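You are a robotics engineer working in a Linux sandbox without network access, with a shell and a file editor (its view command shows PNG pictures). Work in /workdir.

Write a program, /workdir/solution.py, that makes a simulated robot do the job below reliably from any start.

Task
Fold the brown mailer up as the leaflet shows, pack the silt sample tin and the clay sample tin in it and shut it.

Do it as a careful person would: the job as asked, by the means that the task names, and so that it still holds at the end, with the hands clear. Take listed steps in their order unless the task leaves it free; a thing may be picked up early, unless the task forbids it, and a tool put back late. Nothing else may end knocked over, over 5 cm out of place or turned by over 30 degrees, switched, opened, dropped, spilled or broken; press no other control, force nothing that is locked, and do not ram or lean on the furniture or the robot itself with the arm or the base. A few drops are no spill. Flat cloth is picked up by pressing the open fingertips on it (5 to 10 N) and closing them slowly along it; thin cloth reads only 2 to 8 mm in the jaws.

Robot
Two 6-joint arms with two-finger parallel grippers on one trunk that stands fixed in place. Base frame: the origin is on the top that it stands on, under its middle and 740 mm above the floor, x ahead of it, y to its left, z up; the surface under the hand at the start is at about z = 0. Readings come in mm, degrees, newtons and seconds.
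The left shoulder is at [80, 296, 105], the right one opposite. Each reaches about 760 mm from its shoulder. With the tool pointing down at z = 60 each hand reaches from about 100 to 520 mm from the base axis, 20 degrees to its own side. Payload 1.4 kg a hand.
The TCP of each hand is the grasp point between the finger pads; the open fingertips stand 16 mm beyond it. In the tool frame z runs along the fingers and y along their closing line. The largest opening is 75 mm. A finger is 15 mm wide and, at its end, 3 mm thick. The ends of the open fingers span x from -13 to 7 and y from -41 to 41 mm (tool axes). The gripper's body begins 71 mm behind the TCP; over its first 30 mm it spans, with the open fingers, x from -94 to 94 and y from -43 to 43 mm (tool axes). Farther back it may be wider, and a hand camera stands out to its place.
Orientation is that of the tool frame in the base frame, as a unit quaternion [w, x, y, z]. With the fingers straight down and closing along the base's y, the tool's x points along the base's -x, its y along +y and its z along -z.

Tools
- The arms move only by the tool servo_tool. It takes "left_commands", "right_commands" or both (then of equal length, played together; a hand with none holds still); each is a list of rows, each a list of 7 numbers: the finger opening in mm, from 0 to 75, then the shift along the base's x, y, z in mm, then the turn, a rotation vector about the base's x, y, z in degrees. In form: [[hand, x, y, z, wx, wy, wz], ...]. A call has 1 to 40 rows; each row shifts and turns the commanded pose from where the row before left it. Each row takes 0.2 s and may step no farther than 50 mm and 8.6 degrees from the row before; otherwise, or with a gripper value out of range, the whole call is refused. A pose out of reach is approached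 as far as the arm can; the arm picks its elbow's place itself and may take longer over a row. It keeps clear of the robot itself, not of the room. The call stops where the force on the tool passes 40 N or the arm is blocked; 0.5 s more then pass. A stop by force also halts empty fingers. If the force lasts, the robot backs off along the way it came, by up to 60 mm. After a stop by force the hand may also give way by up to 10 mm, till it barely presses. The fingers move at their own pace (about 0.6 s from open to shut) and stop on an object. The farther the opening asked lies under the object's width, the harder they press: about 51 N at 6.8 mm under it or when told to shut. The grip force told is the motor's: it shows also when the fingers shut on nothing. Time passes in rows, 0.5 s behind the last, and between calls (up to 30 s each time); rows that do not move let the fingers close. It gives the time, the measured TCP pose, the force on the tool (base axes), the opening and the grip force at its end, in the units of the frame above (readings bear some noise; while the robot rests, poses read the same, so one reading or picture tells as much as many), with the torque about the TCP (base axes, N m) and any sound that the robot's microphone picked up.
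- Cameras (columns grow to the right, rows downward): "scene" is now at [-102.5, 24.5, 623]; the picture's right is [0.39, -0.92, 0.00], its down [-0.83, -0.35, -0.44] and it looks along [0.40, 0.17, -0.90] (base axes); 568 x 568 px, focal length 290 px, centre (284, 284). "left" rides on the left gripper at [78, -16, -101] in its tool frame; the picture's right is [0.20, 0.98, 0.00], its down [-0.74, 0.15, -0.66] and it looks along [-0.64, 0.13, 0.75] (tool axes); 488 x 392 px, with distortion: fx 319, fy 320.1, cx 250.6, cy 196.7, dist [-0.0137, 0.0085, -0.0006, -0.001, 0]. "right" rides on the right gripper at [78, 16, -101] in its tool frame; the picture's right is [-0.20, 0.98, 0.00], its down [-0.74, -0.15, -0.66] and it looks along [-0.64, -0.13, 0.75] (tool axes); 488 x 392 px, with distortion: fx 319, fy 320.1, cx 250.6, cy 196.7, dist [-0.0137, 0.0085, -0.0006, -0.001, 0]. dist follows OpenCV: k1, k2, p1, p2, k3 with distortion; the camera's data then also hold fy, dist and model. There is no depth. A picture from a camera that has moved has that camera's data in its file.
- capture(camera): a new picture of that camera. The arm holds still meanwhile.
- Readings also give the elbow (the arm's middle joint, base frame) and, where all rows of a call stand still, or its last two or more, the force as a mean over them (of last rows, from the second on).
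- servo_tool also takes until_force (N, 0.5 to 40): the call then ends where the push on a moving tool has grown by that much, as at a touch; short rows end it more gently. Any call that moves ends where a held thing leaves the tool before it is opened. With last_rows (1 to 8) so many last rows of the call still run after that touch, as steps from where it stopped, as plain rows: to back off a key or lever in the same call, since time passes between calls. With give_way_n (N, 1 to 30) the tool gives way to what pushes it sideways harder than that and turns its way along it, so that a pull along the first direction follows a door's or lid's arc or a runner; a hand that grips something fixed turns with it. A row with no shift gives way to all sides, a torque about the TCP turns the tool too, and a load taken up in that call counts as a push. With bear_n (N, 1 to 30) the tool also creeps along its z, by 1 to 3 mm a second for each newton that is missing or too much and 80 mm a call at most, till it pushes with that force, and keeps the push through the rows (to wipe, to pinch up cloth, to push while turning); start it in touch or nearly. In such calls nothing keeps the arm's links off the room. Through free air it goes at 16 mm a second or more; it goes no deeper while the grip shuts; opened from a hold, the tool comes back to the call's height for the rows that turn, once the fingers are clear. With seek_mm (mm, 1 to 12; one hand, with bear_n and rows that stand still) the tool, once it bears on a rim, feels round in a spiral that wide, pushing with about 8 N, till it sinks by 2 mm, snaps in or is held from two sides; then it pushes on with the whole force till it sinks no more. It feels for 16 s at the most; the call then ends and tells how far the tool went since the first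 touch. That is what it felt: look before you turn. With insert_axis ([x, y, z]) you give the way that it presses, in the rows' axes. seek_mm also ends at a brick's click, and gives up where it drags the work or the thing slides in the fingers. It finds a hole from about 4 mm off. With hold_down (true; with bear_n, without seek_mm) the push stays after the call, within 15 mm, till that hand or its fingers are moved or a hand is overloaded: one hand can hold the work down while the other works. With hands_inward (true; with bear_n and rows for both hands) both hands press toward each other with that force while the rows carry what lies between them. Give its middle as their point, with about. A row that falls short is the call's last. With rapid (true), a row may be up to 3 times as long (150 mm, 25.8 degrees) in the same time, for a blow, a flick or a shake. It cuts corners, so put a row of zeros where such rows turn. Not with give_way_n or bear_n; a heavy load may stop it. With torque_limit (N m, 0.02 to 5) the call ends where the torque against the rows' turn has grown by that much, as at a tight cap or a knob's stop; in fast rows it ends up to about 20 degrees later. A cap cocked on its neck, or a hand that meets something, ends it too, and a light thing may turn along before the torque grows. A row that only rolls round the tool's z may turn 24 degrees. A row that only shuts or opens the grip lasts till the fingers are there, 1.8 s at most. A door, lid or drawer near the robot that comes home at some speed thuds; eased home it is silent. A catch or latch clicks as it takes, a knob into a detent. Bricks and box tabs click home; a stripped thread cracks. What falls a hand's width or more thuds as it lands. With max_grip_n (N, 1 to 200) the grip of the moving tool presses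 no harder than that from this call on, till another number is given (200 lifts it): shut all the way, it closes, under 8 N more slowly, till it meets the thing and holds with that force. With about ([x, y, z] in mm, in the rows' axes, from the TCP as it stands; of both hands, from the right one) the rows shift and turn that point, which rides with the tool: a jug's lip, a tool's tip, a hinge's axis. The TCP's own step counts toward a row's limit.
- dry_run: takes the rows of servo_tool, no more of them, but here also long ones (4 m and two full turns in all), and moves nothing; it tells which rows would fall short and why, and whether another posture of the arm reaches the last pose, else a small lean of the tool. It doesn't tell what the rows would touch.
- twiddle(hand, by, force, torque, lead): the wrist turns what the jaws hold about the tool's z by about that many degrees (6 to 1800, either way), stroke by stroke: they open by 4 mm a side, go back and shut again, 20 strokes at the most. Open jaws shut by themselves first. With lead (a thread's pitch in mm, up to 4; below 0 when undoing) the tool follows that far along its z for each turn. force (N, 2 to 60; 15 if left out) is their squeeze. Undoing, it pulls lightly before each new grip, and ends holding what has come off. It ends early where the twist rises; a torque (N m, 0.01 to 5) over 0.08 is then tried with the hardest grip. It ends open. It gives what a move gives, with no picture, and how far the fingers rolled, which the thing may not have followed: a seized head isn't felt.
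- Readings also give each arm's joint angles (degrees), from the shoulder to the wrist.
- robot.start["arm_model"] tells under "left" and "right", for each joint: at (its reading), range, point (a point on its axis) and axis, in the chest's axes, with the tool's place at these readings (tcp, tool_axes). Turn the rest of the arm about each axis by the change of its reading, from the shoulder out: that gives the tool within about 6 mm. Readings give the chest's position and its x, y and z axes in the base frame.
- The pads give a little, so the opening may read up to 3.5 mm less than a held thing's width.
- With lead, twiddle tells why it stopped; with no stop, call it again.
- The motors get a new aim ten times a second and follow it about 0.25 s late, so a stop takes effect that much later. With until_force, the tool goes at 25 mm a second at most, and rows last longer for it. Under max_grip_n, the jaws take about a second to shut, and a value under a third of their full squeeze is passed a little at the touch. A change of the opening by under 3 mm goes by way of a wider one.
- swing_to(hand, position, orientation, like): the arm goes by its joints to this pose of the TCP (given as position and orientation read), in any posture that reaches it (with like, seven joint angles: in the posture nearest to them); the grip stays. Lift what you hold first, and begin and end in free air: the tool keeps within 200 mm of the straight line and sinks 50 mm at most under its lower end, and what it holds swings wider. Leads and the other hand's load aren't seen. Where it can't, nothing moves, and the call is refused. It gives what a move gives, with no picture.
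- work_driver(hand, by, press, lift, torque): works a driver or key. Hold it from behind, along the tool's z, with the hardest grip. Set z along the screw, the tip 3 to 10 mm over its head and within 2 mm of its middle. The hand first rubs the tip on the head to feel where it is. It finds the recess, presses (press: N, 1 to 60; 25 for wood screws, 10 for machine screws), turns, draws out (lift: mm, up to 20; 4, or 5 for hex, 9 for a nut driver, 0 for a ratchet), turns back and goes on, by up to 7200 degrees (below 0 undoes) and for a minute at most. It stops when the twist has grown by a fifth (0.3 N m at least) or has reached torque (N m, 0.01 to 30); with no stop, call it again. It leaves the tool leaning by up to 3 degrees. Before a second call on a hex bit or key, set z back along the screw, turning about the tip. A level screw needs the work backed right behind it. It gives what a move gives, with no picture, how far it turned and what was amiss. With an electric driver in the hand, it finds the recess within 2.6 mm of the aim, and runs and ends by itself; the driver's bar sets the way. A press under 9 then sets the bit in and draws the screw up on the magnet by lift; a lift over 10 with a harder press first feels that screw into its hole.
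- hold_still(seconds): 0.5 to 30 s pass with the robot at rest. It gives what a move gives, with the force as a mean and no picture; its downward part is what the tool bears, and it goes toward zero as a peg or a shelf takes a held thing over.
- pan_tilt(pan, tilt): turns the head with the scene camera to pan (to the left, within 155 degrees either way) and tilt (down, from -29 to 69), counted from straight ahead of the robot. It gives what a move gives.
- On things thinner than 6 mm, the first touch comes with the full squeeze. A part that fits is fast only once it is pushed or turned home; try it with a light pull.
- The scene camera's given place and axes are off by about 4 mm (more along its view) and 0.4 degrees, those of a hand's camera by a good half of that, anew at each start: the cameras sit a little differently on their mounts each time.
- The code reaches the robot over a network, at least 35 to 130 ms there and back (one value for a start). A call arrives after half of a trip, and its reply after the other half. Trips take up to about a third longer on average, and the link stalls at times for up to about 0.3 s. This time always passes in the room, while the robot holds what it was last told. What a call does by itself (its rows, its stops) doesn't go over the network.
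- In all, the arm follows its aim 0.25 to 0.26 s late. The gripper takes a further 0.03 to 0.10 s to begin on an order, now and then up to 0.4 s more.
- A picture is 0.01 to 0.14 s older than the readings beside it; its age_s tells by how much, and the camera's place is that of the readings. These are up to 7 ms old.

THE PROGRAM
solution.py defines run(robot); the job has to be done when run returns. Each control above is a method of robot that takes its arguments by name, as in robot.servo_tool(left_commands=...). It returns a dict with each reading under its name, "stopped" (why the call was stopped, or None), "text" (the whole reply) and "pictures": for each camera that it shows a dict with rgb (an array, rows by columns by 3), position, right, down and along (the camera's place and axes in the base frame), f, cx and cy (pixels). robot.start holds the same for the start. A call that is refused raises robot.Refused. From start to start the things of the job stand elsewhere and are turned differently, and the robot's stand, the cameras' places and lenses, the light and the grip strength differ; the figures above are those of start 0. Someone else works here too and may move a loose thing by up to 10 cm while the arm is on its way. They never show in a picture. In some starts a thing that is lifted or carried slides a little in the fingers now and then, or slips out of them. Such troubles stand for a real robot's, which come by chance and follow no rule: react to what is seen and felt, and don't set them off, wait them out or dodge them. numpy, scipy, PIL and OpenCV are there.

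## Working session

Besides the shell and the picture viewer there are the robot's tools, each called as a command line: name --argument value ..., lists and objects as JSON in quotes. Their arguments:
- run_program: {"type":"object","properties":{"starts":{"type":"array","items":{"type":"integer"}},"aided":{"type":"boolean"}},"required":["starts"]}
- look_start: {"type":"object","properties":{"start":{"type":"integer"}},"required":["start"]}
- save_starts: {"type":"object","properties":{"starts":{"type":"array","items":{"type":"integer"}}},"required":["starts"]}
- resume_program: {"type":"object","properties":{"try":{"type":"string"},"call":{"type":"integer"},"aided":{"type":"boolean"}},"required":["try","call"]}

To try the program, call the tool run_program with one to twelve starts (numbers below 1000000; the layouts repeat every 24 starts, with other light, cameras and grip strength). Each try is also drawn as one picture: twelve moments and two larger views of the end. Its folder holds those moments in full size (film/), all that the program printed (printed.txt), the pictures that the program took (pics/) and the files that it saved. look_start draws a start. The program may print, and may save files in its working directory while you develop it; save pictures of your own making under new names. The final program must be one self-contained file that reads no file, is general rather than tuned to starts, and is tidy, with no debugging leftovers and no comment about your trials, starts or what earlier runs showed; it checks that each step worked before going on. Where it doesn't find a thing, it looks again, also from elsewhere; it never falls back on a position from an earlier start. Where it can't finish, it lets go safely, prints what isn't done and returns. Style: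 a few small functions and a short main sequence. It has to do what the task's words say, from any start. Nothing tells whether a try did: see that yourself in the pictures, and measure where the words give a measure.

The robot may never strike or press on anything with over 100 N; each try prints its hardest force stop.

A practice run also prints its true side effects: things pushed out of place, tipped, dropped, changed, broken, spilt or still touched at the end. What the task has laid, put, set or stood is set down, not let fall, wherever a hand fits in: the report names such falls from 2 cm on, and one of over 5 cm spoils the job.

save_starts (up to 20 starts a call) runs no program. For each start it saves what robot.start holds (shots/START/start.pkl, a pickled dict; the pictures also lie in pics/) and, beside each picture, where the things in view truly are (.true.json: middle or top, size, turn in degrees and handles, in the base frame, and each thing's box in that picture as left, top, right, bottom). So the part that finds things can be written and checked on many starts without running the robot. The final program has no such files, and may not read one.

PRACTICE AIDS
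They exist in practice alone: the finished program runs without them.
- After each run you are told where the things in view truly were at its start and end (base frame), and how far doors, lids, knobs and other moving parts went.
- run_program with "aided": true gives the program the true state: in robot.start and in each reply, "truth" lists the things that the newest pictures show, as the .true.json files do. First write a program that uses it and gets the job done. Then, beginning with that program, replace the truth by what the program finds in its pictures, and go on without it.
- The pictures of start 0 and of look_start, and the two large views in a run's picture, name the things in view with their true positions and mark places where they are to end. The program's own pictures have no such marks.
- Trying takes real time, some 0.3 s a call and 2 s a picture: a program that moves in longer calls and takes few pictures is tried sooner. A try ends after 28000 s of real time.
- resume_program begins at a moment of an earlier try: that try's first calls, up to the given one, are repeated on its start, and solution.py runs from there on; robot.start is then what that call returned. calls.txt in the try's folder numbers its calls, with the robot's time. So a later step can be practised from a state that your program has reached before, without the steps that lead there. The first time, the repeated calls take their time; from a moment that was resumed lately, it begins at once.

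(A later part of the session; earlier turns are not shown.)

```bash
cd /workdir; python3 -c "
from PIL import Image
a=Image.open('shots/20/pics/000_scene.png').crop((200,100,480,420)).resize((1120,1280),Image.LANCZOS)
b=Image.open('shots/13/pics/000_scene.png').crop((170,200,450,520)).resize((1120,1280),Image.LANCZOS)
M=Image.new('RGB',(2240,1280));M.paste(a,(0,0));M.paste(b,(1120,0));M.save('/tmp/a.png')
"; cat shots/18/pics/000_scene.true.json
```

```text
{"time_s": 0.0, "things": [{"name": "brown mailer", "centre": [149.0, 2.0, 2.0], "size": [176.0, 108.0, 3.0], "yaw": -61.0, "tilt": 0, "foot_top_z": [0.0, 3.0], "box": [240, 303, 315, 368]}, {"name": "silt sample tin", "centre": [273.0, 283.0, 12.0], "size": [47.0, 47.0, 23.0], "yaw": -64.0, "tilt": 0, "foot_top_z": [0.0, 23.0], "box": [172, 289, 190, 306]}, {"name": "brown mailer inside", "top": [152.0, 4.0, 3.0], "size": [132.0, 81.0], "yaw": -61.0}, {"name": "clay sample tin", "centre": [274.0, -199.0, 12.0], "size": [47.0, 47.0, 23.0], "yaw": -17.0, "tilt": 0, "foot_top_z": [0.0, 23.0], "box": [333, 280, 350, 297]}, {"name": "brown mailer tuck flap", "centre": [357.0, 117.0, 2.0], "handles": [[371.0, 124.0, 2.0]], "moves": "turns", "axis": [0.48, -0.88, 0.0], "pivot": [336.0, 105.0, 2.0], "now": -0.0, "shut_open": [90.0, 0.0], "box": [217, 261, 262, 289]}, {"name": "brown mailer left lid wing", "centre": [244.0, 165.0, 2.0], "handles": [[246.0, 187.0, 2.0]], "moves": "turns", "axis": [0.88, 0.48, 0.0], "pivot": [252.0, 147.0, 2.0], "now": 0.0, "shut_open": [90.0, 0.0], "box": [209, 292, 234, 317]}, {"name": "brown mailer right inner wall", "centre": [234.0, -153.0, 2.0], "handles": [[243.0, -170.0, 2.0]], "moves": "turns", "axis": [-0.88, -0.48, 0.0], "pivot": [221.0, -129.0, 2.0], "now": 0.0, "shut_open": [90.0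, 0.0], "box": [311, 287, 345, 320]}, {"name": "brown mailer lid", "centre": [290.0, 80.0, 2.0], "moves": "turns", "axis": [0.48, -0.88, 0.0], "pivot": [244.0, 55.0, 2.0], "now": -0.0, "shut_open": [90.0, 0.0], "box": [220, 268, 280, 316]}, {"name": "brown mailer right wall top", "centre": [220.0, -126.0, 2.0], "moves": "turns", "axis": [-0.88, -0.48, 0.0], "pivot": [218.0, -123.0, 2.0], "now": 0.0, "shut_open": [90.0, 0.0], "box": [309, 294, 332, 321]}, {"name": "mailer leaflet", "centre": [522.0, 22.0, 133.0], "size": [420.0, 193.0, 265.0], "yaw": -93.0, "tilt": 0, "foot_top_z": [0.0, 265.0], "box": [187, 154, 337, 256]}, {"name": "brown mailer right back ear", "centre": [271.0, -54.0, 2.0], "handles": [[277.0, -72.0, 2.0]], "moves": "turns", "axis": [-0.88, -0.48, 0.0], "pivot": [262.0, -33.0, 2.0], "now": 0.0, "shut_open": [90.0, 0.0], "box": [283, 287, 305, 303]}, {"name": "brown mailer right outer wall", "centre": [205.0, -99.0, 2.0], "moves": "turns", "axis": [-0.88, -0.48, 0.0], "pivot": [191.0, -75.0, 2.0], "now": -0.0, "shut_open": [90.0, 0.0], "box": [294, 294, 331, 332]}, {"name": "brown mailer left back ear", "centre": [167.0, 136.0, 2.0], "handles": [[155.0, 150.0, 2.0]], "moves": "turns", "axis": [0.88, 0.48, 0.0], "pivot": [180.0, 116.0, 2.0], "now": 0.0, "shut_open": [90.0, 0.0], "box": [219, 318, 240, 341]}, {"name": "brown mailer right lid wing", "centre": [338.0, -5.0, 2.0], "handles": [[356.0, -15.0, 2.0]], "moves": "turns", "axis": [-0.88, -0.48, 0.0], "pivot": [326.0, 12.0, 2.0], "now": 0.0, "shut_open": [90.0, 0.0], "box": [264, 267, 285, 291]}, {"name": "brown mailer back wall", "centre": [220.0, 42.0, 2.0], "moves": "turns", "axis": [0.48, -0.88, 0.0], "pivot": [196.0, 28.0, 2.0], "now": -0.0, "shut_open": [90.0, 0.0], "box": [232, 290, 292, 333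]}, {"name": "brown mailer right front ear", "centre": [131.0, -131.0, 2.0], "handles": [[143.0, -146.0, 2.0]], "moves": "turns", "axis": [-0.88, -0.48, 0.0], "pivot": [118.0, -112.0, 2.0], "now": -0.0, "shut_open": [90.0, 0.0], "box": [315, 325, 336, 349]}]}
```

View /tmp/a.png

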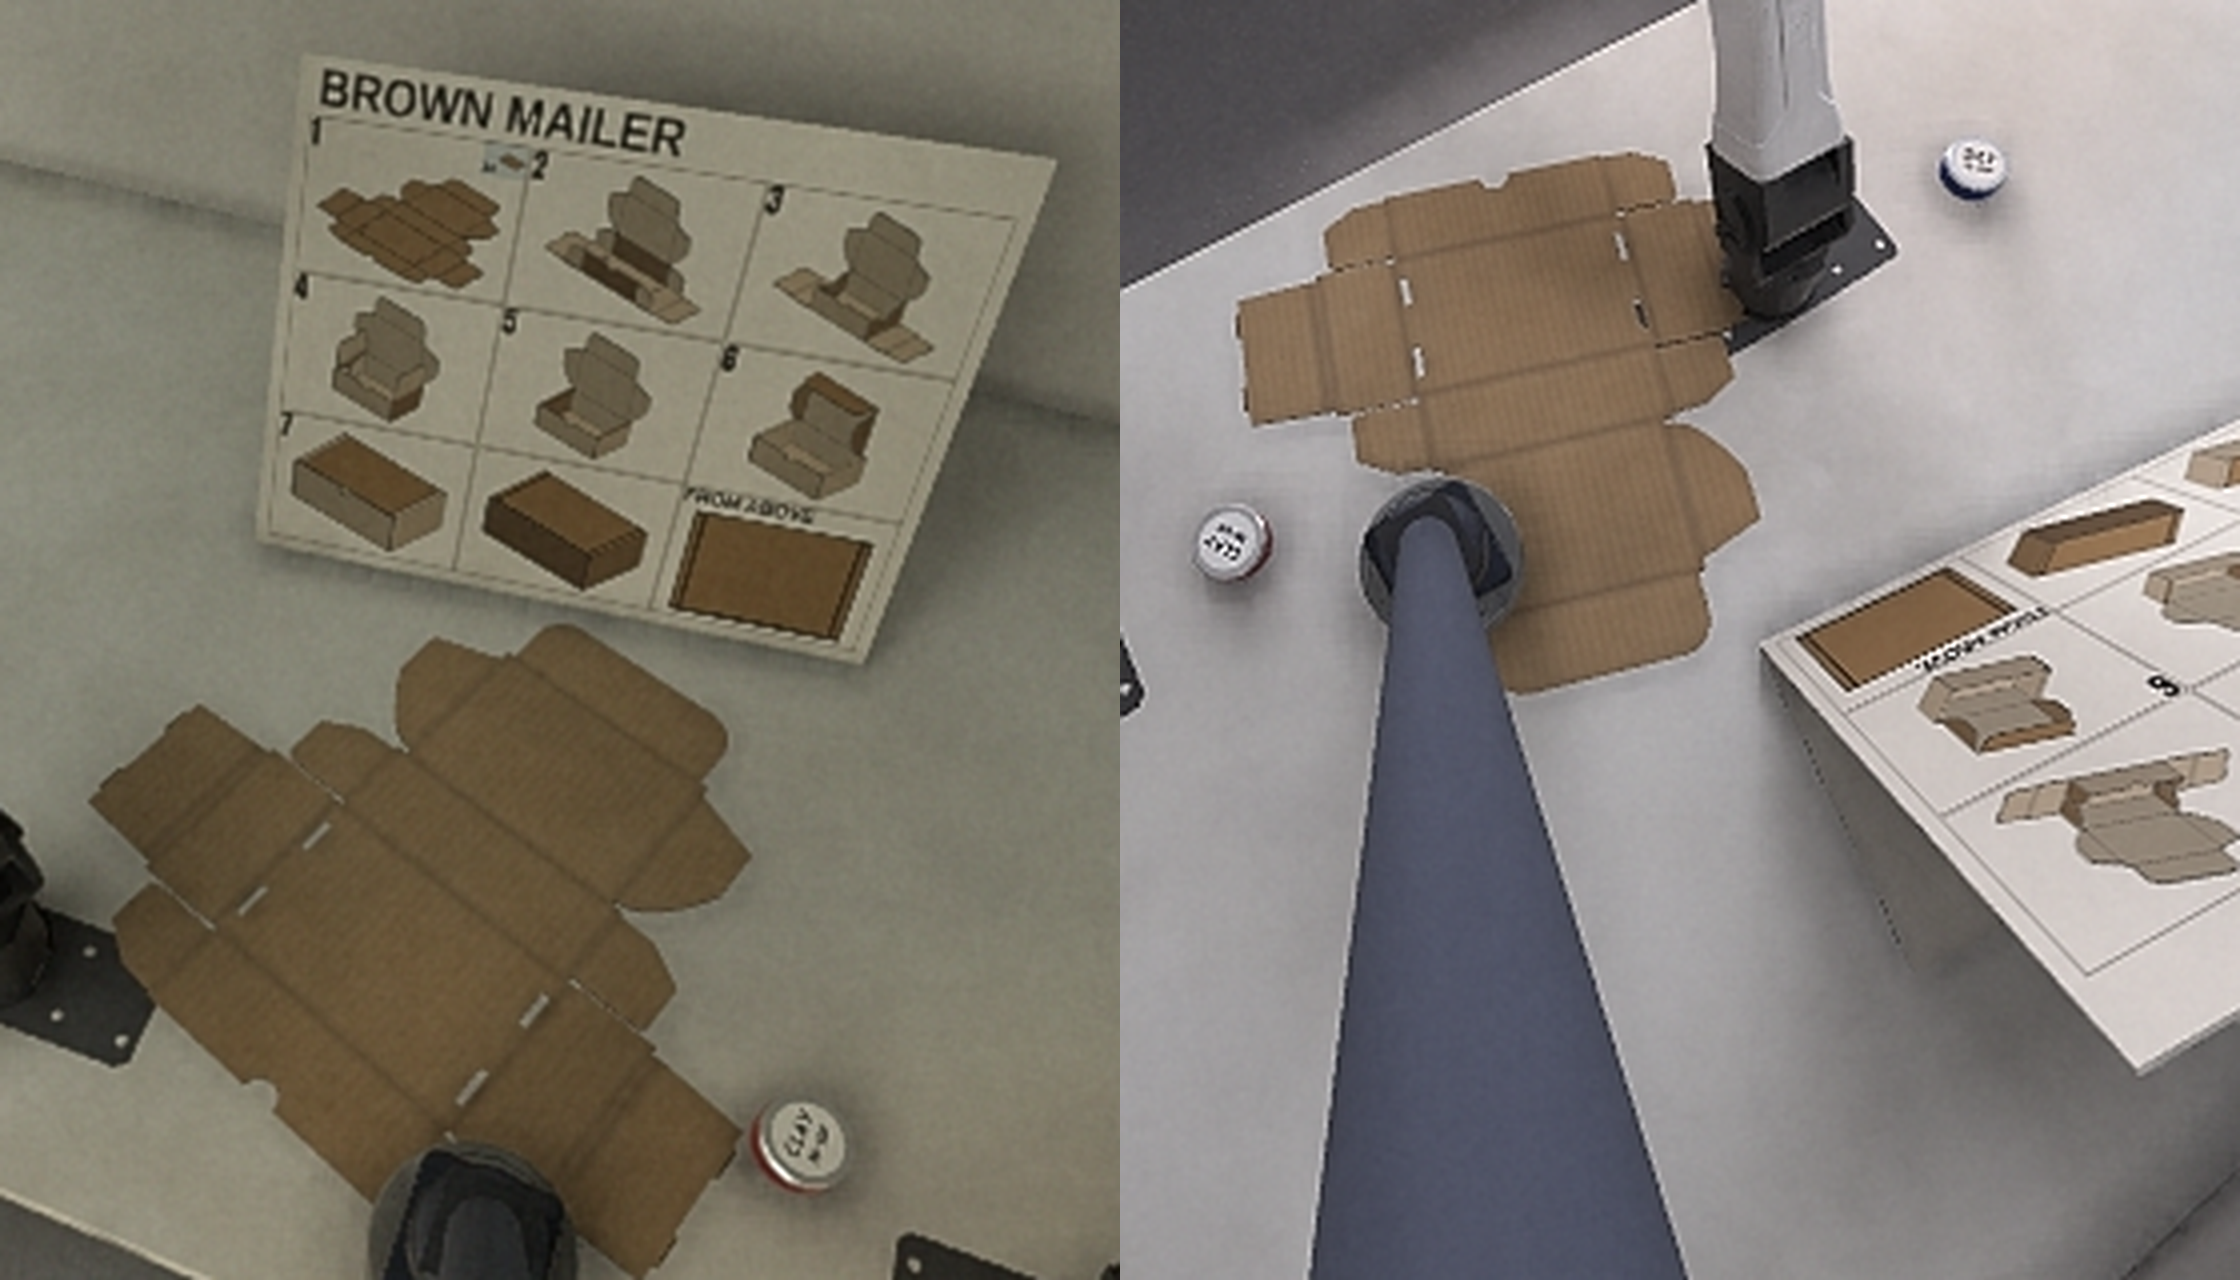

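```bash
cd /workdir; which gcc g++ cc; python3 -V; python3 -c "import matplotlib" ; cat > solution.py <<'E'
import numpy as np, time, os, sys
from scipy.spatial.transform import Rotation as Rot
def q2R(q): return Rot.from_quat([q[1],q[2],q[3],q[0]]).as_matrix()
def show(r,h):
    print('  t',r['clock'],r[h+'_position'],np.round(Rot.from_matrix(q2R(r[h+'_orientation'])@np.diag([-1,1,-1])).as_rotvec(degrees=True),1),r[h+'_wrist_force'],r[h+'_joint angles'],r['stopped'],list(r.get('pictures',{})), round(time.time()%10000,1))
def run(robot):
    print(os.getcwd(), [m for m in dir(robot) if not m.startswith('_')])
    print(robot.start.keys())
    r=robot.servo_tool(left_commands=[[75,0,0,0,0,0,0]]); print(r['text']); print(r.keys()); show(r,'left')
    for k in range(3):
        r=robot.servo_tool(left_commands=[[75,0,0,0,0,0,0]]); show(r,'left')
    for k in range(4):
        r=robot.servo_tool(left_commands=[[75,-2,0,0,0,0,0]]); show(r,'left')
    for k in range(4):
        r=robot.servo_tool(left_commands=[[75,0,0,2,0,0,0]]); show(r,'left')
    for k in range(4):
        r=robot.servo_tool(left_commands=[[75,0,0,-2,0,0,0]]); show(r,'left')
    r=robot.servo_tool(left_commands=[[75,-10,-20,8,0,0,0]]*10); show(r,'left')
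    r=robot.capture(camera='left'); show(r,'left'); print(r['text']); print(r.get('truth'))
    r=robot.servo_tool(left_commands=[[75,-3,0,0,0,-3,0]]*10); show(r,'left')
    r=robot.capture(camera='left'); show(r,'left')
    r=robot.servo_tool(left_commands=[[0,0,0,0,0,0,0]]*5); show(r,'left')
    r=robot.capture(camera='left'); show(r,'left')
    r=robot.capture(camera='scene'); show(r,'left')
    r=robot.dry_run(left_commands=[[0,-300,0,-100,0,0,0],[0,0,0,0,0,90,0]]); print(r)
    r=robot.pan_tilt(pan=0,tilt=69); show(r,'left'); print(r['text'])
    r=robot.capture(camera='scene'); show(r,'left')
E
```

```text
Python 3.13.15which: no gcc in (/usr/local/sbin:/usr/local/bin:/usr/sbin:/usr/bin:/sbin:/bin)
which: no g++ in (/usr/local/sbin:/usr/local/bin:/usr/sbin:/usr/bin:/sbin:/bin)
which: no cc in (/usr/local/sbin:/usr/local/bin:/usr/sbin:/usr/bin:/sbin:/bin)
Traceback (most recent call last):
  File "<string>", line 1, in <module>
    import matplotlib
ModuleNotFoundError: No module named 'matplotlib'
```

run_program --starts '[18]' --aided true

```text
start 18: the program crashed; ended at 14 s after 18 calls; force stops 0; side effects: none; picture: runs/003_start18/film.png
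truly, at the start (base frame, mm): brown mailer middle [149.0, 2.0, 2.0], turned -61.0 degrees; silt sample tin middle [273.0, 283.0, 12.0], turned -64.0 degrees; brown mailer inside top [152.0, 4.0, 3.0], turned -61.0 degrees; clay sample tin middle [274.0, -199.0, 12.0], turned -17.0 degrees; brown mailer tuck flap middle [357.0, 117.0, 2.0], turned to -0.0 degrees (shut 90.0, open 0.0); brown mailer left lid wing middle [244.0, 165.0, 2.0], turned to 0.0 degrees (shut 90.0, open 0.0); brown mailer right inner wall middle [234.0, -153.0, 2.0], turned to 0.0 degrees (shut 90.0, open 0.0); brown mailer lid middle [290.0, 80.0, 2.0], turned to -0.0 degrees (shut 90.0, open 0.0); brown mailer right wall top middle [220.0, -126.0, 2.0], turned to 0.0 degrees (shut 90.0, open 0.0); mailer leaflet middle [522.0, 22.0, 133.0], turned -93.0 degrees; brown mailer right back ear middle [271.0, -54.0, 2.0], turned to 0.0 degrees (shut 90.0, open 0.0); brown mailer right outer wall middle [205.0, -99.0, 2.0], turned to -0.0 degrees (shut 90.0, open 0.0); brown mailer left back ear middle [167.0, 136.0, 2.0], turned to 0.0 degrees (shut 90.0, open 0.0); brown mailer right lid wing middle [338.0, -5.0, 2.0], turned to 0.0 degrees (shut 90.0, open 0.0); brown mailer back wall middle [220.0, 42.0, 2.0], turned to -0.0 degrees (shut 90.0, open 0.0); brown mailer right front ear middle [131.0, -131.0, 2.0], turned to -0.0 degrees (shut 90.0, open 0.0)
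truly, at the end (base frame, mm): brown mailer middle [149.0, 2.0, 2.0], turned -61.0 degrees; silt sample tin middle [273.0, 283.0, 12.0], turned -64.0 degrees; brown mailer inside top [152.0, 4.0, 3.0], turned -61.0 degrees; clay sample tin middle [274.0, -199.0, 12.0], turned -17.0 degrees; brown mailer tuck flap middle [357.0, 117.0, 2.0], turned to -0.0 degrees (shut 90.0, open 0.0); brown mailer left lid wing middle [244.0, 165.0, 2.0], turned to 0.0 degrees (shut 90.0, open 0.0); brown mailer lid middle [290.0, 80.0, 2.0], turned to -0.0 degrees (shut 90.0, open 0.0); brown mailer left back ear middle [167.0, 136.0, 2.0], turned to 0.0 degrees (shut 90.0, open 0.0); brown mailer right inner wall middle [234.0, -153.0, 2.0], turned to 0.0 degrees (shut 90.0, open 0.0); brown mailer back wall middle [220.0, 42.0, 2.0], turned to -0.0 degrees (shut 90.0, open 0.0); mailer leaflet middle [522.0, 22.0, 133.0], turned -93.0 degrees; brown mailer right lid wing middle [338.0, -5.0, 2.0], turned to 0.0 degrees (shut 90.0, open 0.0); brown mailer right wall top middle [220.0, -126.0, 2.0], turned to 0.0 degrees (shut 90.0, open 0.0); brown mailer right back ear middle [271.0, -54.0, 2.0], turned to 0.0 degrees (shut 90.0, open 0.0); brown mailer right outer wall middle [205.0, -99.0, 2.0], turned to -0.0 degrees (shut 90.0, open 0.0); brown mailer left outer wall middle [93.0, 104.0, 2.0], turned to -0.0 degrees (shut 90.0, open 0.0)
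truly, parts that move: brown mailer tuck flap turns from 90 (shut) to 0 (open) degrees: -0 at the start, -0 to -0 on the way, -0 at the end; brown mailer left lid wing turns from 90 (shut) to 0 (open) degrees: 0 at the start, 0 to 0 on the way, 0 at the end; brown mailer right inner wall turns from 90 (shut) to 0 (open) degrees: 0 at the start, 0 to 0 on the way, 0 at the end; brown mailer lid turns from 90 (shut) to 0 (open) degrees: -0 at the start, -0 to -0 on the way, -0 at the end; brown mailer right wall top turns from 90 (shut) to 0 (open) degrees: 0 at the start, 0 to 0 on the way, 0 at the end; brown mailer right back ear turns from 90 (shut) to 0 (open) degrees: 0 at the start, 0 to 0 on the way, 0 at the end; brown mailer right outer wall turns from 90 (shut) to 0 (open) degrees: -0 at the start, -0 to -0 on the way, -0 at the end; brown mailer left back ear turns from 90 (shut) to 0 (open) degrees: 0 at the start, 0 to 0 on the way, 0 at the end
] [0.2, 24.9, 0.0, 72.3, 82.9, 89.6, 0.5] None [] 6027.9
  t 3.1 [397.4, 297.2, 133.0] [-0.3  0.1  0.3] [0.0, 0.6, 0.1] [0.2, 24.9, 0.0, 72.3, 82.9, 89.6, 0.5] None [] 6028.6
  t 3.9 [395.0, 297.1, 132.3] [-0.3  0.3  0.3] [2.2, 0.4, 0.8] [0.2, 24.6, 0.0, 72.9, 82.9, 89.6, 0.5] None [] 6029.3
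  t 4.7 [392.3, 297.2, 132.9] [-0.3  0.5  0.3] [3.0, -0.2, 0.6] [0.2, 24.1, 0.0, 73.7, 82.8, 89.6, 0.5] None [] 6029.9
  t 5.5 [390.8, 297.3, 132.4] [-0.3  0.5  0.3] [2.3, 0.2, 1.2] [0.2, 23.6, 0.0, 74.4, 82.5, 89.6, 0.5] None [] 6030.6
  t 6.2 [388.9, 297.2, 132.2] [-0.3  0.5  0.3] [2.3, -0.1, 0.8] [0.2, 23.2, 0.0, 75.1, 82.3, 89.6, 0.5] None [] 6031.9
  t 7.0 [389.6, 297.2, 133.6] [-0.3  0.3  0.3] [0.8, -0.3, -0.8] [0.3, 23.1, 0.0, 74.7, 82.4, 89.6, 0.5] None [] 6032.6
  t 7.8 [389.9, 297.2, 135.6] [-0.5  0.1  0.3] [-1.7, 0.9, -1.6] [0.3, 23.2, 0.0, 74.2, 82.8, 89.6, 0.5] None [] 6033.3
  t 8.6 [389.7, 297.1, 137.8] [-0.5  0.1  0.3] [-0.9, -0.6, -1.0] [0.2, 23.2, 0.0, 73.7, 83.3, 89.6, 0.5] None [] 6034.1
  t 9.4 [389.3, 297.3, 139.3] [-0.5  0.2  0.3] [-0.5, 0.4, -1.1] [0.2, 23.2, 0.0, 73.3, 83.7, 89.6, 0.5] None [] 6034.8
  t 10.2 [388.7, 297.1, 138.6] [-0.5  0.3  0.3] [2.4, -0.5, 1.3] [0.2, 23.1, 0.0, 73.7, 83.6, 89.6, 0.5] None [] 6035.4
  t 10.9 [388.8, 297.1, 137.0] [-0.3  0.3  0.3] [1.0, -0.4, 0.6] [0.2, 23.1, 0.0, 74.0, 83.2, 89.6, 0.5] None [] 6036.1
  t 11.7 [387.9, 297.2, 134.9] [-0.3  0.5  0.3] [2.3, -1.3, 0.9] [0.3, 23.0, 0.0, 74.7, 82.8, 89.6, 0.5] None [] 6037.4
  t 12.5 [388.5, 297.0, 133.5] [-0.3  0.3  0.2] [0.4, -0.6, 0.9] [0.3, 23.0, 0.0, 75.0, 82.4, 89.6, 0.5] None [] 6038.2
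  t 14.1 [342.5, 201.7, 168.6] [-0.6  0.2 -0.1] [2.1, -0.5, -0.2] [16.5, 16.2, 0.0, 76.0, 87.7, 89.4, 16.4] None [] 6039.7
Traceback (most recent call last):
  File "solution.py", line 19, in run
    r=robot.capture(camera='left'); show(r,'left'); print(r['text']); print(r.get('truth'))
                                    ~~~~^^^^^^^^^^
  File "solution.py", line 5, in show
    print('  t',r['clock'],r[h+'_position'],np.round(Rot.from_matrix(q2R(r[h+'_orientation'])@np.diag([-1,1,-1])).as_rotvec(degrees=True),1),r[h+'_wrist_force'],r[h+'_joint angles'],r['stopped'],list(r.get('pictures',{})), round(time.time()%10000,1))
                ~^^^^^^^^^
KeyError: 'clock'
```

```bash
cd /workdir; ls -R runs/003_start18 | head -40; head -c 3500 runs/003_start18/printed.txt; cat runs/003_start18/calls.txt | head -5
```

```text
runs/003_start18:
calls.txt
film
film.png
pics
printed.txt
solution.py

runs/003_start18/film:
00_0s.png
01_0s.png
02_5s.png
03_5s.png
04_5s.png
05_5s.png
06_11s.png
07_11s.png
08_11s.png
09_11s.png
10_14s.png
11_14s.png

runs/003_start18/pics:
000_left.json
000_left.png
000_right.json
000_right.png
000_scene.json
000_scene.png
020_left.json
020_left.png
/workdir/runs/003_start18 ['Refused', 'start']
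dict_keys(['stopped', 'text', 'clock', 'left_position', 'left_orientation', 'left_wrist_force', 'left_ft_torque', 'left_finger_gap', 'left_grip_force', 'left_joint angles', 'left_elbow', 'right_position', 'right_orientation', 'right_wrist_force', 'right_ft_torque', 'right_finger_gap', 'right_grip_force', 'right_joint angles', 'right_elbow', 'chest position', 'chest axes', 'head pan, tilt', 'truth', 'pictures', 'arm_model'])
clock: 0.8
left_position: [397.4, 297.2, 133.0]
left_orientation: [-0.001, -0.003, 1.0, -0.003]
left_wrist_force: [-0.7, -0.6, 0.0]
left_mean force: [-0.27, -0.14, -0.06]
left_ft_torque: [0.02, -0.04, -0.04]
left_finger_gap: 75.0
left_grip_force: 0.1
left_joint angles: [0.2, 24.9, 0.0, 72.3, 82.9, 89.6, 0.5]
left_elbow: [191.0, 299.0, 344.2]
right_position: [397.8, -297.5, 131.0]
right_orientation: [0.0, 0.002, 1.0, 0.004]
right_wrist_force: [-0.2, 0.3, -0.3]
right_mean force: [-0.57, 0.4, 0.25]
right_ft_torque: [0.02, -0.02, 0.02]
right_finger_gap: 75.0
right_grip_force: 0.1
right_joint angles: [0.2, 24.8, 0.0, 72.9, 82.3, 89.6, 0.5]
right_elbow: [190.9, -299.0, 344.8]
left joints allow a turn about the tool's z of: [120.0, -120.0]
chest position: [0.1, 0.1, 105.0]
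chest axes: [[1.0, 0.0, 0.0], [0.0, 1.0, 0.0], [0.0, 0.0, 1.0]]
head pan, tilt: [-3.5, 57.3]
dict_keys(['stopped', 'text', 'clock', 'left_position', 'left_orientation', 'left_wrist_force', 'left_mean force', 'left_ft_torque', 'left_finger_gap', 'left_grip_force', 'left_joint angles', 'left_elbow', 'right_position', 'right_orientation', 'right_wrist_force', 'right_mean force', 'right_ft_torque', 'right_finger_gap', 'right_grip_force', 'right_joint angles', 'right_elbow', "left joints allow a turn about the tool's z of", 'chest position', 'chest axes', 'head pan, tilt', 'truth', 'pictures'])
  t 0.8 [397.4, 297.2, 133.0] [-0.3  0.1  0.3] [-0.7, -0.6, 0.0] [0.2, 24.9, 0.0, 72.3, 82.9, 89.6, 0.5] None [] 6026.6
  t 1.6 [397.4, 297.2, 133.0] [-0.3  0.1  0.3] [0.0, 0.4, -0.6] [0.2, 24.9, 0.0, 72.3, 82.9, 89.6, 0.5] None [] 6027.2
  t 2.4 [397.4, 297.2, 133.0] [-0.3  0.1  0.3] [0.2, 0.3, 0.1] [0.2, 24.9, 0.0, 72.3, 82.9, 89.6, 0.5] None [] 6027.9
  t 3.1 [397.4, 297.2, 133.0] [-0.3  0.1  0.3] [0.0, 0.6, 0.1] [0.2, 24.9, 0.0, 72.3, 82.9, 89.6, 0.5] None [] 6028.6
  t 3.9 [395.0, 297.1, 132.3] [-0.3  0.3  0.3] [2.2, 0.4, 0.8] [0.2, 24.6, 0.0, 72.9, 82.9, 89.6, 0.5] None [] 6029.3
  t 4.7 [392.3, 297.2, 132.9] [-0.3  0.5  0.3] [3.0, -0.2, 0.6] [0.2, 24.1, 0.0, 73.7, 82.8, 89.6, 0.5] None [] 6029.9
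  t 5.5 [390.8, 297.3, 132.4] [-0.3  0.5  0.3] [2.3, 0.2, 1.2] [0.2, 23.6, 0.0, 74.4, 82.5, 89.6, 0.5] None [] 6030.6
  t 6.2 [388.9, 297.2, 132.2] [-0.3  0.5  0.3] [2.3, -0.1, 0.8] [0.2, 23.2, 0.0, 75.1, 82.3, 89.6, 0.5] None [] 6031.9
  t 7.0 [389.6, 297.2, 133.6] [-0.3  0.3  0.3] [0.8, -0.3, -0.8] [0.3, 23.1, 0.0, 74.7, 82.4, 89.6, 0.5] None [] 6032.6
  t 7.8 [389.9, 297.2, 135.6] [-0.5  0.1  0.3] [-1.7, 0.9, -1.6] [0.3, 23.2, 0.0, 74.2, 82.8, 89.6, 0.5] None [] 6033.3
  t 8.6 [389.7, 297.1, 137.8] [-0.5  0.1  0.3] [-0.9, -0.6, -1.0] [0.2, 23.2, 0.0, 73.7, 83.3, 89.6, 0.5] None [] 6034.1
  t 9.4 [389.3, 297.3, 139.3] [-0.5  0.2  0.3] [-0.5, 0.4, -1.1] [0.2, 23.2, 0.0, 73.3, 83.7, 89.6, 0.5] None [] 6034.8
  t 10.2 [388.7, 297.1, 138.6] [-0.5  0.3  0.3] [2.4, -0.5, 1.3] [0.2, 23.1, 0.0, 73.7, 83.6, 89.6, 0.5] None [] 6035.4
  t 10.9 [388.8, 297.1, 137.0] [-0.3  0.3  0.3] [1.0, -0.4, 0.6] [0.2, 23.1, 0.0, 74.0, 83.2, 89.6, 01 0.8 s servo_tool
2 1.6 s servo_tool
3 2.4 s servo_tool
4 3.1 s servo_tool
5 3.9 s servo_tool
```

```bash
mkdir -p /workdir/dev; cd /workdir; cat > dev/kin.py <<'E'
import numpy as np
from scipy.spatial.transform import Rotation as Rot
def q2R(q): return Rot.from_quat([q[1],q[2],q[3],q[0]]).as_matrix()
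def rot(axis,deg):
    a=np.asarray(axis,float); return Rot.from_rotvec(a/np.linalg.norm(a)*np.radians(deg)).as_matrix()
def unit(a):
    a=np.asarray(a,float); return a/np.linalg.norm(a)
X,Y,Z=np.eye(3)
SIDE={'left':1,'right':-1}
L1,L2,A2=264.0,252.24,13.76
L3=73.5; TOFF=np.array([44.2,0,166.5])
LO=np.array([-148,-88,2,-88,2,-118.]); HI=np.array([173,118,175,88,178,118.])
def frames(h,q):
    """q: six joint readings. returns joint points, axes, tcp, R"""
    s=SIDE[h]
    R=rot(Z,-s*q[0]); p0=np.array([60,300*s,64.]); P=[p0];A=[-s*Z]
    p=p0+R@np.array([20,0,41.]); P.append(p);A.append(R@Y)
    R1=R@rot(Y,q[1]); p=p+R1@Z*L1; P.append(p);A.append(R@Y)
    R2=R1@rot(Y,q[2]); p=p+R2@rot(Y,-A2)@Z*L2; P.append(p);A.append(R@Y)
    R3=R2@rot(Y,q[3]); p=p+R3@Z*L3; P.append(p);A.append(-s*R3@X)
    R4=R3@rot(X,-s*(q[4]-90)); P.append(p);A.append(-s*R4@Z)
    R5=R4@rot(Z,-s*q[5])
    return np.array(P),np.array(A),p+R5@TOFF,R5
def fk(h,q): return frames(h,q)[2:]
def ik(h,p,R):
    s=SIDE[h]; W=p-R@TOFF; d=W[:2]-[60,300*s]; yaw=np.degrees(np.arctan2(d[1],d[0]))
    Rl=rot(Z,-yaw)@R; z=Rl[:,2]
    a=np.degrees(np.arcsin(np.clip(-z[1],-1,1))); pit=np.degrees(np.arctan2(z[0],z[2]))
    if pit<-45: pit+=360
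    M=(rot(Y,pit)@rot(X,a)).T@Rl; roll=np.degrees(np.arctan2(M[1,0],M[0,0]))
    r=np.hypot(*d)-20-L3*np.sin(np.radians(pit)); zz=W[2]-105-L3*np.cos(np.radians(pit))
    D=np.hypot(r,zz); c=(D*D-L1*L1-L2*L2)/(2*L1*L2)
    e=np.arccos(np.clip(c,-1,1))
    sh=np.degrees(np.arctan2(r,zz)-np.arctan2(L2*np.sin(e),L1+L2*np.cos(e)))
    el=np.degrees(e)+A2
    q=np.array([-s*yaw,sh,el,pit-sh-el,90-s*a,-s*roll])
    m=min((q-LO).min(),(HI-q).min())
    if c>0.97: m=min(m,(0.97-c)*100)
    return q,m
def six(j): j=np.array(j,float); return j[[0,1,3,4,5,6]]
def tool(z,x):
    z=unit(z); x=np.asarray(x,float); x=unit(x-z*(x@z)); return np.column_stack([x,np.cross(z,x),z])
CAMP={'left':np.array([78,-16,-101.]),'right':np.array([78,16,-101.])}
E
cat > /tmp/t.py <<'E'
import sys; sys.path.insert(0,'/workdir/dev')
from kin import *
import pickle
np.set_printoptions(precision=3,suppress=True)
for i in [0,1,5,6,20,21,22]:
    s=pickle.load(open(f'/workdir/shots/{i}/start.pkl','rb'))
    for h in SIDE:
        m=s['arm_model'][h]; q=six(m['at']); p,R=fk(h,q)
        Rm=q2R(s[h+'_orientation'])
        c=s['pictures'][h]
        print(i,h,q,p-s[h+'_position'],Rot.from_matrix(R@Rm.T).as_rotvec(degrees=True),ik(h,p,R)[0]-q, Rm.T@(c['position']-s[h+'_position']), Rm.T@c['along'], Rm.T@c['right'],c['f'],c['cx'],c['cy'])
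E
python3 /tmp/t.py
```

```text
0 left [12.16 24.44 73.14 81.78 89.91 12.03] [-0.156 -0.065  0.145] [ 0.007 -0.034 -0.016] [-0. -0.  0. -0.  0.  0.] [  78.266  -15.559 -100.727] [-0.644  0.133  0.753] [0.203 0.979 0.   ] 319.0 250.6 196.7
0 right [ 0.25 24.85 72.8  81.99 89.68  0.51] [-0.347  0.003  0.336] [-0.021  0.1    0.085] [0. 0. 0. 0. 0. 0.] [  77.802   17.131 -100.323] [-0.642 -0.133  0.755] [-0.201  0.98   0.001] 319.0 250.6 196.7
1 left [ 0.22 24.92 72.03 82.81 89.77  0.5 ] [-0.202 -0.154  0.251] [-0.002 -0.01  -0.064] [-0.  0.  0.  0.  0. -0.] [  77.993  -15.934 -100.749] [-0.642  0.132  0.755] [ 0.201  0.98  -0.   ] 319.0 250.6 196.7
1 right [ 0.23 24.78 72.91 81.94 89.69  0.5 ] [-0.078  0.147  0.289] [-0.032 -0.024  0.075] [-0.  0. -0. -0.  0. -0.] [  77.8     16.732 -100.168] [-0.643 -0.133  0.754] [-0.202  0.979  0.001] 319.0 250.6 196.7
5 left [12.16 24.57 73.03 82.11 89.62 11.81] [-0.326 -0.126  0.21 ] [-0.088  0.025 -0.007] [-0. -0.  0. -0.  0. -0.] [  78.902  -16.28  -100.922] [-0.643  0.132  0.754] [0.203 0.979 0.001] 319.0 250.6 196.7
5 right [-59.01   1.26 102.08  76.6   90.34 -58.71] [-0.258 -0.243  0.288] [ 0.002 -0.084  0.044] [ 0. -0.  0. -0.  0.  0.] [ 79.398  15.625 -99.99 ] [-0.644 -0.132  0.753] [-0.202  0.979 -0.001] 319.0 250.6 196.7
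6 left [-58.97   1.23 101.88  76.78  90.4  -58.78] [-0.109 -0.23   0.325] [-0.043 -0.058 -0.039] [ 0. -0.  0.  0.  0. -0.] [  78.573  -16.281 -100.831] [-0.644  0.132  0.754] [0.202 0.979 0.001] 319.0 250.6 196.7
6 right [ 0.24 24.78 72.91 82.04 89.74  0.49] [-0.297  0.051  0.362] [-0.082  0.076 -0.02 ] [-0.  0. -0.  0.  0. -0.] [  78.862   16.286 -100.578] [-0.642 -0.135  0.755] [-0.203  0.979  0.002] 319.0 250.6 196.7
20 left [-58.96   1.21 100.97  77.73  90.55 -58.44] [-0.07   0.096  0.329] [0.019 0.079 0.062] [ 0. -0.  0. -0.  0.  0.] [  78.642  -16.267 -101.032] [-0.642  0.135  0.755] [ 0.204  0.979 -0.001] 319.0 250.6 196.7
20 right [ 0.26 24.85 72.79 82.06 89.77  0.46] [-0.203 -0.039  0.223] [0.003 0.045 0.03 ] [-0.  0. -0. -0.  0. -0.] [  79.065   16.182 -100.111] [-0.642 -0.132  0.755] [-0.202  0.979 -0.   ] 319.0 250.6 196.7
21 left [12.16 24.52 73.11 82.26 89.72 11.82] [-0.194  0.05   0.291] [ 0.047 -0.05   0.004] [-0.  0.  0. -0.  0.  0.] [  77.805  -16.372 -100.805] [-0.644  0.134  0.753] [ 0.204  0.979 -0.   ] 319.0 250.6 196.7
21 right [-58.96   1.23 102.1   76.7   90.42 -58.8 ] [-0.214 -0.005  0.526] [0.038 0.031 0.069] [-0.  0.  0. -0.  0. -0.] [  77.669   15.587 -100.7  ] [-0.643 -0.131  0.754] [-0.2   0.98 -0.  ] 319.0 250.6 196.7
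22 left [12.11 24.58 72.95 82.07 89.67 11.87] [-0.166 -0.042  0.309] [-0.062  0.021 -0.012] [ 0.  0. -0.  0.  0.  0.] [  78.331  -16.619 -100.975] [-0.642  0.131  0.755] [0.203 0.979 0.002] 319.0 250.6 196.7
22 right [-59.     1.26 101.95  76.67  90.38 -58.79] [-0.389  0.242  0.264] [0.045 0.034 0.019] [-0.  0.  0. -0.  0.  0.] [  78.267   15.786 -100.285] [-0.642 -0.134  0.755] [-0.202  0.979  0.002] 319.0 250.6 196.7
```

```bash
cd /workdir; cat > dev/lib.py <<'E'
import pickle, os, sys, time
from kin import *
np.set_printoptions(precision=1,suppress=True,linewidth=200)
H=('left','right')
def rv(R): return Rot.from_matrix(R).as_rotvec(degrees=True)
def Rv(v): return Rot.from_rotvec(v,degrees=True).as_matrix()
CAMR={}
for h,s in SIDE.items():
    al=unit([-0.643,0.133*s,0.754]); ri=unit([0.202*s,0.979,0]); ri=unit(ri-al*(ri@al))
    CAMR[h]=np.column_stack([ri,np.cross(al,ri),al])
def look(h,eye,target,up=Z):
    """tool pose for camera at eye, looking at target; picture's down ~ up"""
    al=unit(np.array(target,float)-eye); dn=unit(np.array(up,float)-al*(al@up)); C=np.column_stack([np.cross(dn,al),dn,al])
    R=C@CAMR[h].T
    return np.array(eye,float)-R@CAMP[h],R
class Bot:
    def __init__(s,robot,resume=None):
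        s.robot=robot; s.r=robot.start; s.log=[]; s.n=0; s.truth={}
        s.cmd={h:s.pose(h) for h in H}; s.grip={h:75. for h in H}; s.mem={}
        if resume:
            st=pickle.load(open(f'/workdir/runs/{resume[0]}/log.pkl','rb'))
            e=[e for e in st if e['n']==resume[1]][-1]
            s.cmd=e['cmd']; s.grip=e['grip']; s.n=e['n']; s.mem=e['mem']; s.truth=e['known']
        s.keep('start',robot.start)
    def keep(s,name,r):
        if 'clock' in r: s.r=r
        for t in r.get('truth',{}).get('things',[]) if isinstance(r.get('truth'),dict) else r.get('truth',[]): s.truth[t['name'].replace('brown mailer ','')]=t
        e={k:v for k,v in r.items() if k not in('pictures',)}
        e['cams']={c:{a:b for a,b in p.items() if a!='rgb'} for c,p in r.get('pictures',{}).items()}
        e.update(n=s.n,name=name,cmd=dict(s.cmd),grip=dict(s.grip),mem=dict(s.mem),known=dict(s.truth),state={k:v for k,v in s.r.items() if k[:4] in('left','righ')}); s.log.append(e)
    def save(s): pickle.dump(s.log,open('log.pkl','wb'))
    def call(s,name,**kw):
        r=getattr(s.robot,name)(**kw); s.n+=1; s.keep(name,r); return r
    def pose(s,h): return np.array(s.r[h+'_position'],float),q2R(s.r[h+'_orientation'])
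    def q(s,h): return six(s.r[h+'_joint angles'])
    def force(s,h): return np.array(s.r[h+'_wrist_force'])
    def snap(s,c): return s.call('capture',camera=c)['pictures'][c]
    def play(s,paths,**kw):
        """paths: {hand:[(p,R,grip)]}, one row each"""
        n=max(len(v) for v in paths.values())
        for i in range(0,n,40):
            rows={}
            for h,v in paths.items():
                rows[h+'_commands']=out=[]
                for k in range(i,min(n,i+40)):
                    p,R,g=v[min(k,len(v)-1)]; p0,R0=s.cmd[h]
                    out.append([float(g),*map(float,p-p0),*map(float,rv(R@R0.T))]); s.cmd[h]=(np.array(p,float),R); s.grip[h]=g
            r=s.call('servo_tool',**rows,**kw)
            odd=[l for l in r['text'].split('\n') if not l.startswith(('left','right','clock','chest','head'))]
            if odd or r['stopped']: print('   !',s.n,r['stopped'],odd)
            if r['stopped'] or any('short' in l for l in odd):
                for h in paths: s.cmd[h]=s.pose(h)
                s.log[-1]['cmd']=dict(s.cmd)
                return False
        return True
    def line(s,h,way,step=25,turn=7):
        out=[]; p0,R0=s.cmd[h]; g0=s.grip[h]
        for w in way:
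            p=np.array(w[0],float); R=w[1] if len(w)>1 and w[1] is not None else R0; g=w[2] if len(w)>2 else g0
            v=rv(R@R0.T); n=max(1,int(np.ceil(max(np.linalg.norm(p-p0)/step,np.linalg.norm(v)/turn))))
            out+=[(p0+(p-p0)*k/n,Rv(v*k/n)@R0,g) for k in range(1,n+1)]; p0,R0,g0=p,R,g
        return out
    def go(s,h,way,step=25,turn=7,**kw): return s.play({h:s.line(h,way,step,turn)},**kw)
    def jline(s,h,p,R,g=None,step=35,turn=7.5):
        q0=ik(h,*s.cmd[h])[0]; q1,m=ik(h,p,R); g=s.grip[h] if g is None else g
        if m<0: print('   unreachable',h,p,q1,m)
        n=1
        while True:
            P=[fk(h,q0+(q1-q0)*k/n) for k in range(n+1)]
            if all(np.linalg.norm(a[0]-b[0])<step and np.linalg.norm(rv(a[1]@b[1].T))<turn for a,b in zip(P,P[1:])): break
            n+=1
        return [(a[0],a[1],g) for a in P[1:]]
    def jgo(s,h,p,R,g=None): return s.play({h:s.jline(h,np.array(p,float),R,g)})
    def show(s,h,tag=''):
        p,R=s.pose(h); print(f'{s.n} {tag} {h[0]} p',p,'err',p-s.cmd[h][0],rv(R@s.cmd[h][1].T),'F',s.force(h),'gap',s.r[h+'_finger_gap'])
    def angles(s,r=None):
        t=(r or s.log[-1]).get('truth',[]); t=t.get('things',[]) if isinstance(t,dict) else t
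        ab=lambda n:''.join(w[0] for w in n.split()[2:])
        print('  ',s.n,' '.join(f"{ab(x['name'])}={x['now']:.0f}" for x in sorted(t,key=lambda x:x['name']) if 'now' in x),[(x['centre'],x['yaw'],x['tilt']) for x in t if x['name']=='brown mailer'])
def runner(f,resume=None):
    def run(robot):
        b=Bot(robot,resume)
        try: f(b)
        finally: b.save()
    return run
DOWN=np.diag([-1.,1,-1])
E
cat > /tmp/t.py <<'E'
import sys; sys.path.insert(0,'/workdir/dev')
from lib import *
for eye,t in [([280,-120,130],[280,100,130]),([280,-100,90],[280,100,70]),([280,-120,200],[280,100,150]),([200,0,250],[480,20,130]),([220,-40,300],[150,0,0]),([150,-150,350],[200,0,0])]:
    p,R=look('right',eye,t); print(p,ik('right',p,R))
for a in (-180,-150,-120,-90,-60,-30,0,30,60): print(a,ik('left',np.array([280,100,60.]),rot(Z,a)@DOWN))
E
python3 /tmp/t.py
```

```text
[279.9   8.5 123.7] (array([ 45. ,  -3.4, 117.6,  26.7,  57.8, -44.9]), np.float64(55.793392488597426))
[279.9  27.2  71. ] (array([ 49.2,   5.1, 118.7,  20.8,  63.4, -43.8]), np.float64(56.342983193457144))
[279.9   3.9 165.4] (array([ 48.8,   2.9,  96.1,  52.3,  67.1, -47. ]), np.float64(35.71684046320301))
[315.3   8.4 193.7] (array([ 54.9,  23.7,  60.1,  79.2, 109.7,  36.2]), np.float64(8.801044440304508))
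[196.3 -26.6 174.3] (array([ 83.8,  14.4,  85.7,  91. , 113.7, -75.8]), np.float64(-3.0169553748274467))
[ 164.8 -105.2  230.3] (array([ 66.2,  16.2,  66.8, 113.6,  91.5, -16.8]), np.float64(-25.640051481582105))
-180 (array([  48.7,    0.8,  118.8,   60.4,   90. , -131.3]), np.float64(-13.315470973673825))
-150 (array([ 50.7,   5.2, 114.2,  60.6,  90. , -99.3]), np.float64(18.71005301350077))
-120 (array([ 50.3,  10. , 108.6,  61.3,  90. , -69.7]), np.float64(26.68358644390456))
-90 (array([ 48. ,  14. , 103.8,  62.2,  90. , -42. ]), np.float64(25.786059190842266))
-60 (array([ 44.5,  16.3, 100.8,  62.9,  90. , -15.5]), np.float64(25.131171957407417))
-30 (array([ 40.7,  16.5, 100.5,  62.9,  90. ,  10.7]), np.float64(25.069919855313117))
0 (array([ 37.1,  14.6, 103. ,  62.4,  90. ,  37.1]), np.float64(25.63573230870223))
30 (array([ 34.6,  10.9, 107.7,  61.5,  90. ,  64.6]), np.float64(26.52357308488503))
60 (array([ 33.7,   6.1, 113.2,  60.7,  90. ,  93.7]), np.float64(24.257260348163584))
```

```bash
cd /workdir; cat > solution.py <<'E'
import sys; sys.path.insert(0,'/workdir/dev')
from lib import *
def main(b):
    P=np.array([280,100,40.])
    b.call('pan_tilt',pan=0,tilt=60)
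    b.snap('scene'); b.angles()
    p,R=look('right',[200,0,250],[480,20,130]); b.jgo('right',p,R); b.show('right'); b.snap('right')
    p,R=look('right',[280,-120,90],[280,100,70])
    p,R=look('right',[280,-150,110],[280,100,80])
    b.jgo('right',p,R); b.show('right')
    for a,g in ((0,75),(-90,75),(-90,0),(-160,0),(0,0),(70,0)):
        b.jgo('left',P,rot(Z,a)@DOWN,g); b.show('left'); b.snap('right')
    b.snap('left'); b.snap('scene')
run=runner(main)
E
cat > dev/mont.py <<'E'
import sys,glob
from PIL import Image,ImageDraw
def mont(files,out='/tmp/m.png',cols=3,scale=1.0,flip=True,crop=None):
    ims=[]
    for f in files:
        im=Image.open(f).convert('RGB')
        if flip and ('left' in f or 'right' in f): im=im.rotate(180)
        elif crop: im=im.crop(crop)
        im=im.resize((int(im.width*scale),int(im.height*scale)),Image.LANCZOS); ImageDraw.Draw(im).text((3,3),f.split('/')[-1],fill=(255,0,0)); ims.append(im)
    w=max(i.width for i in ims);h=max(i.height for i in ims); cols=min(cols,len(ims))
    M=Image.new('RGB',(w*cols,h*((len(ims)+cols-1)//cols)))
    for k,im in enumerate(ims): M.paste(im,(w*(k%cols),h*(k//cols)))
    M.save(out)
def last(): return sorted(glob.glob('/workdir/runs/*'),key=lambda s:int(s.split('/')[-1].split('_')[0]))[-1]
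if __name__=='__main__':
    import argparse
    a=argparse.ArgumentParser(); a.add_argument('-r',default=None); a.add_argument('-c',type=int,default=3); a.add_argument('-s',type=float,default=1); a.add_argument('-p',default='*'); a.add_argument('-i',default=None); a.add_argument('-k',default=None); a.add_argument('-o',default='/tmp/m.png')
    a=a.parse_args(); d=glob.glob(f'/workdir/runs/{a.r}_*')[0] if a.r else last()
    fs=[f for f in sorted(glob.glob(f'{d}/pics/{a.p}.png')) if '/000_' not in f]
    if a.i: fs=eval(f'fs[{a.i}]') if ':' in a.i else [fs[int(k)] for k in a.i.split(',')]
    print(d,len(fs)); mont(fs,a.o,a.c,a.s,crop=eval(a.k) if a.k else None)
E
```

```text
(no output)
```

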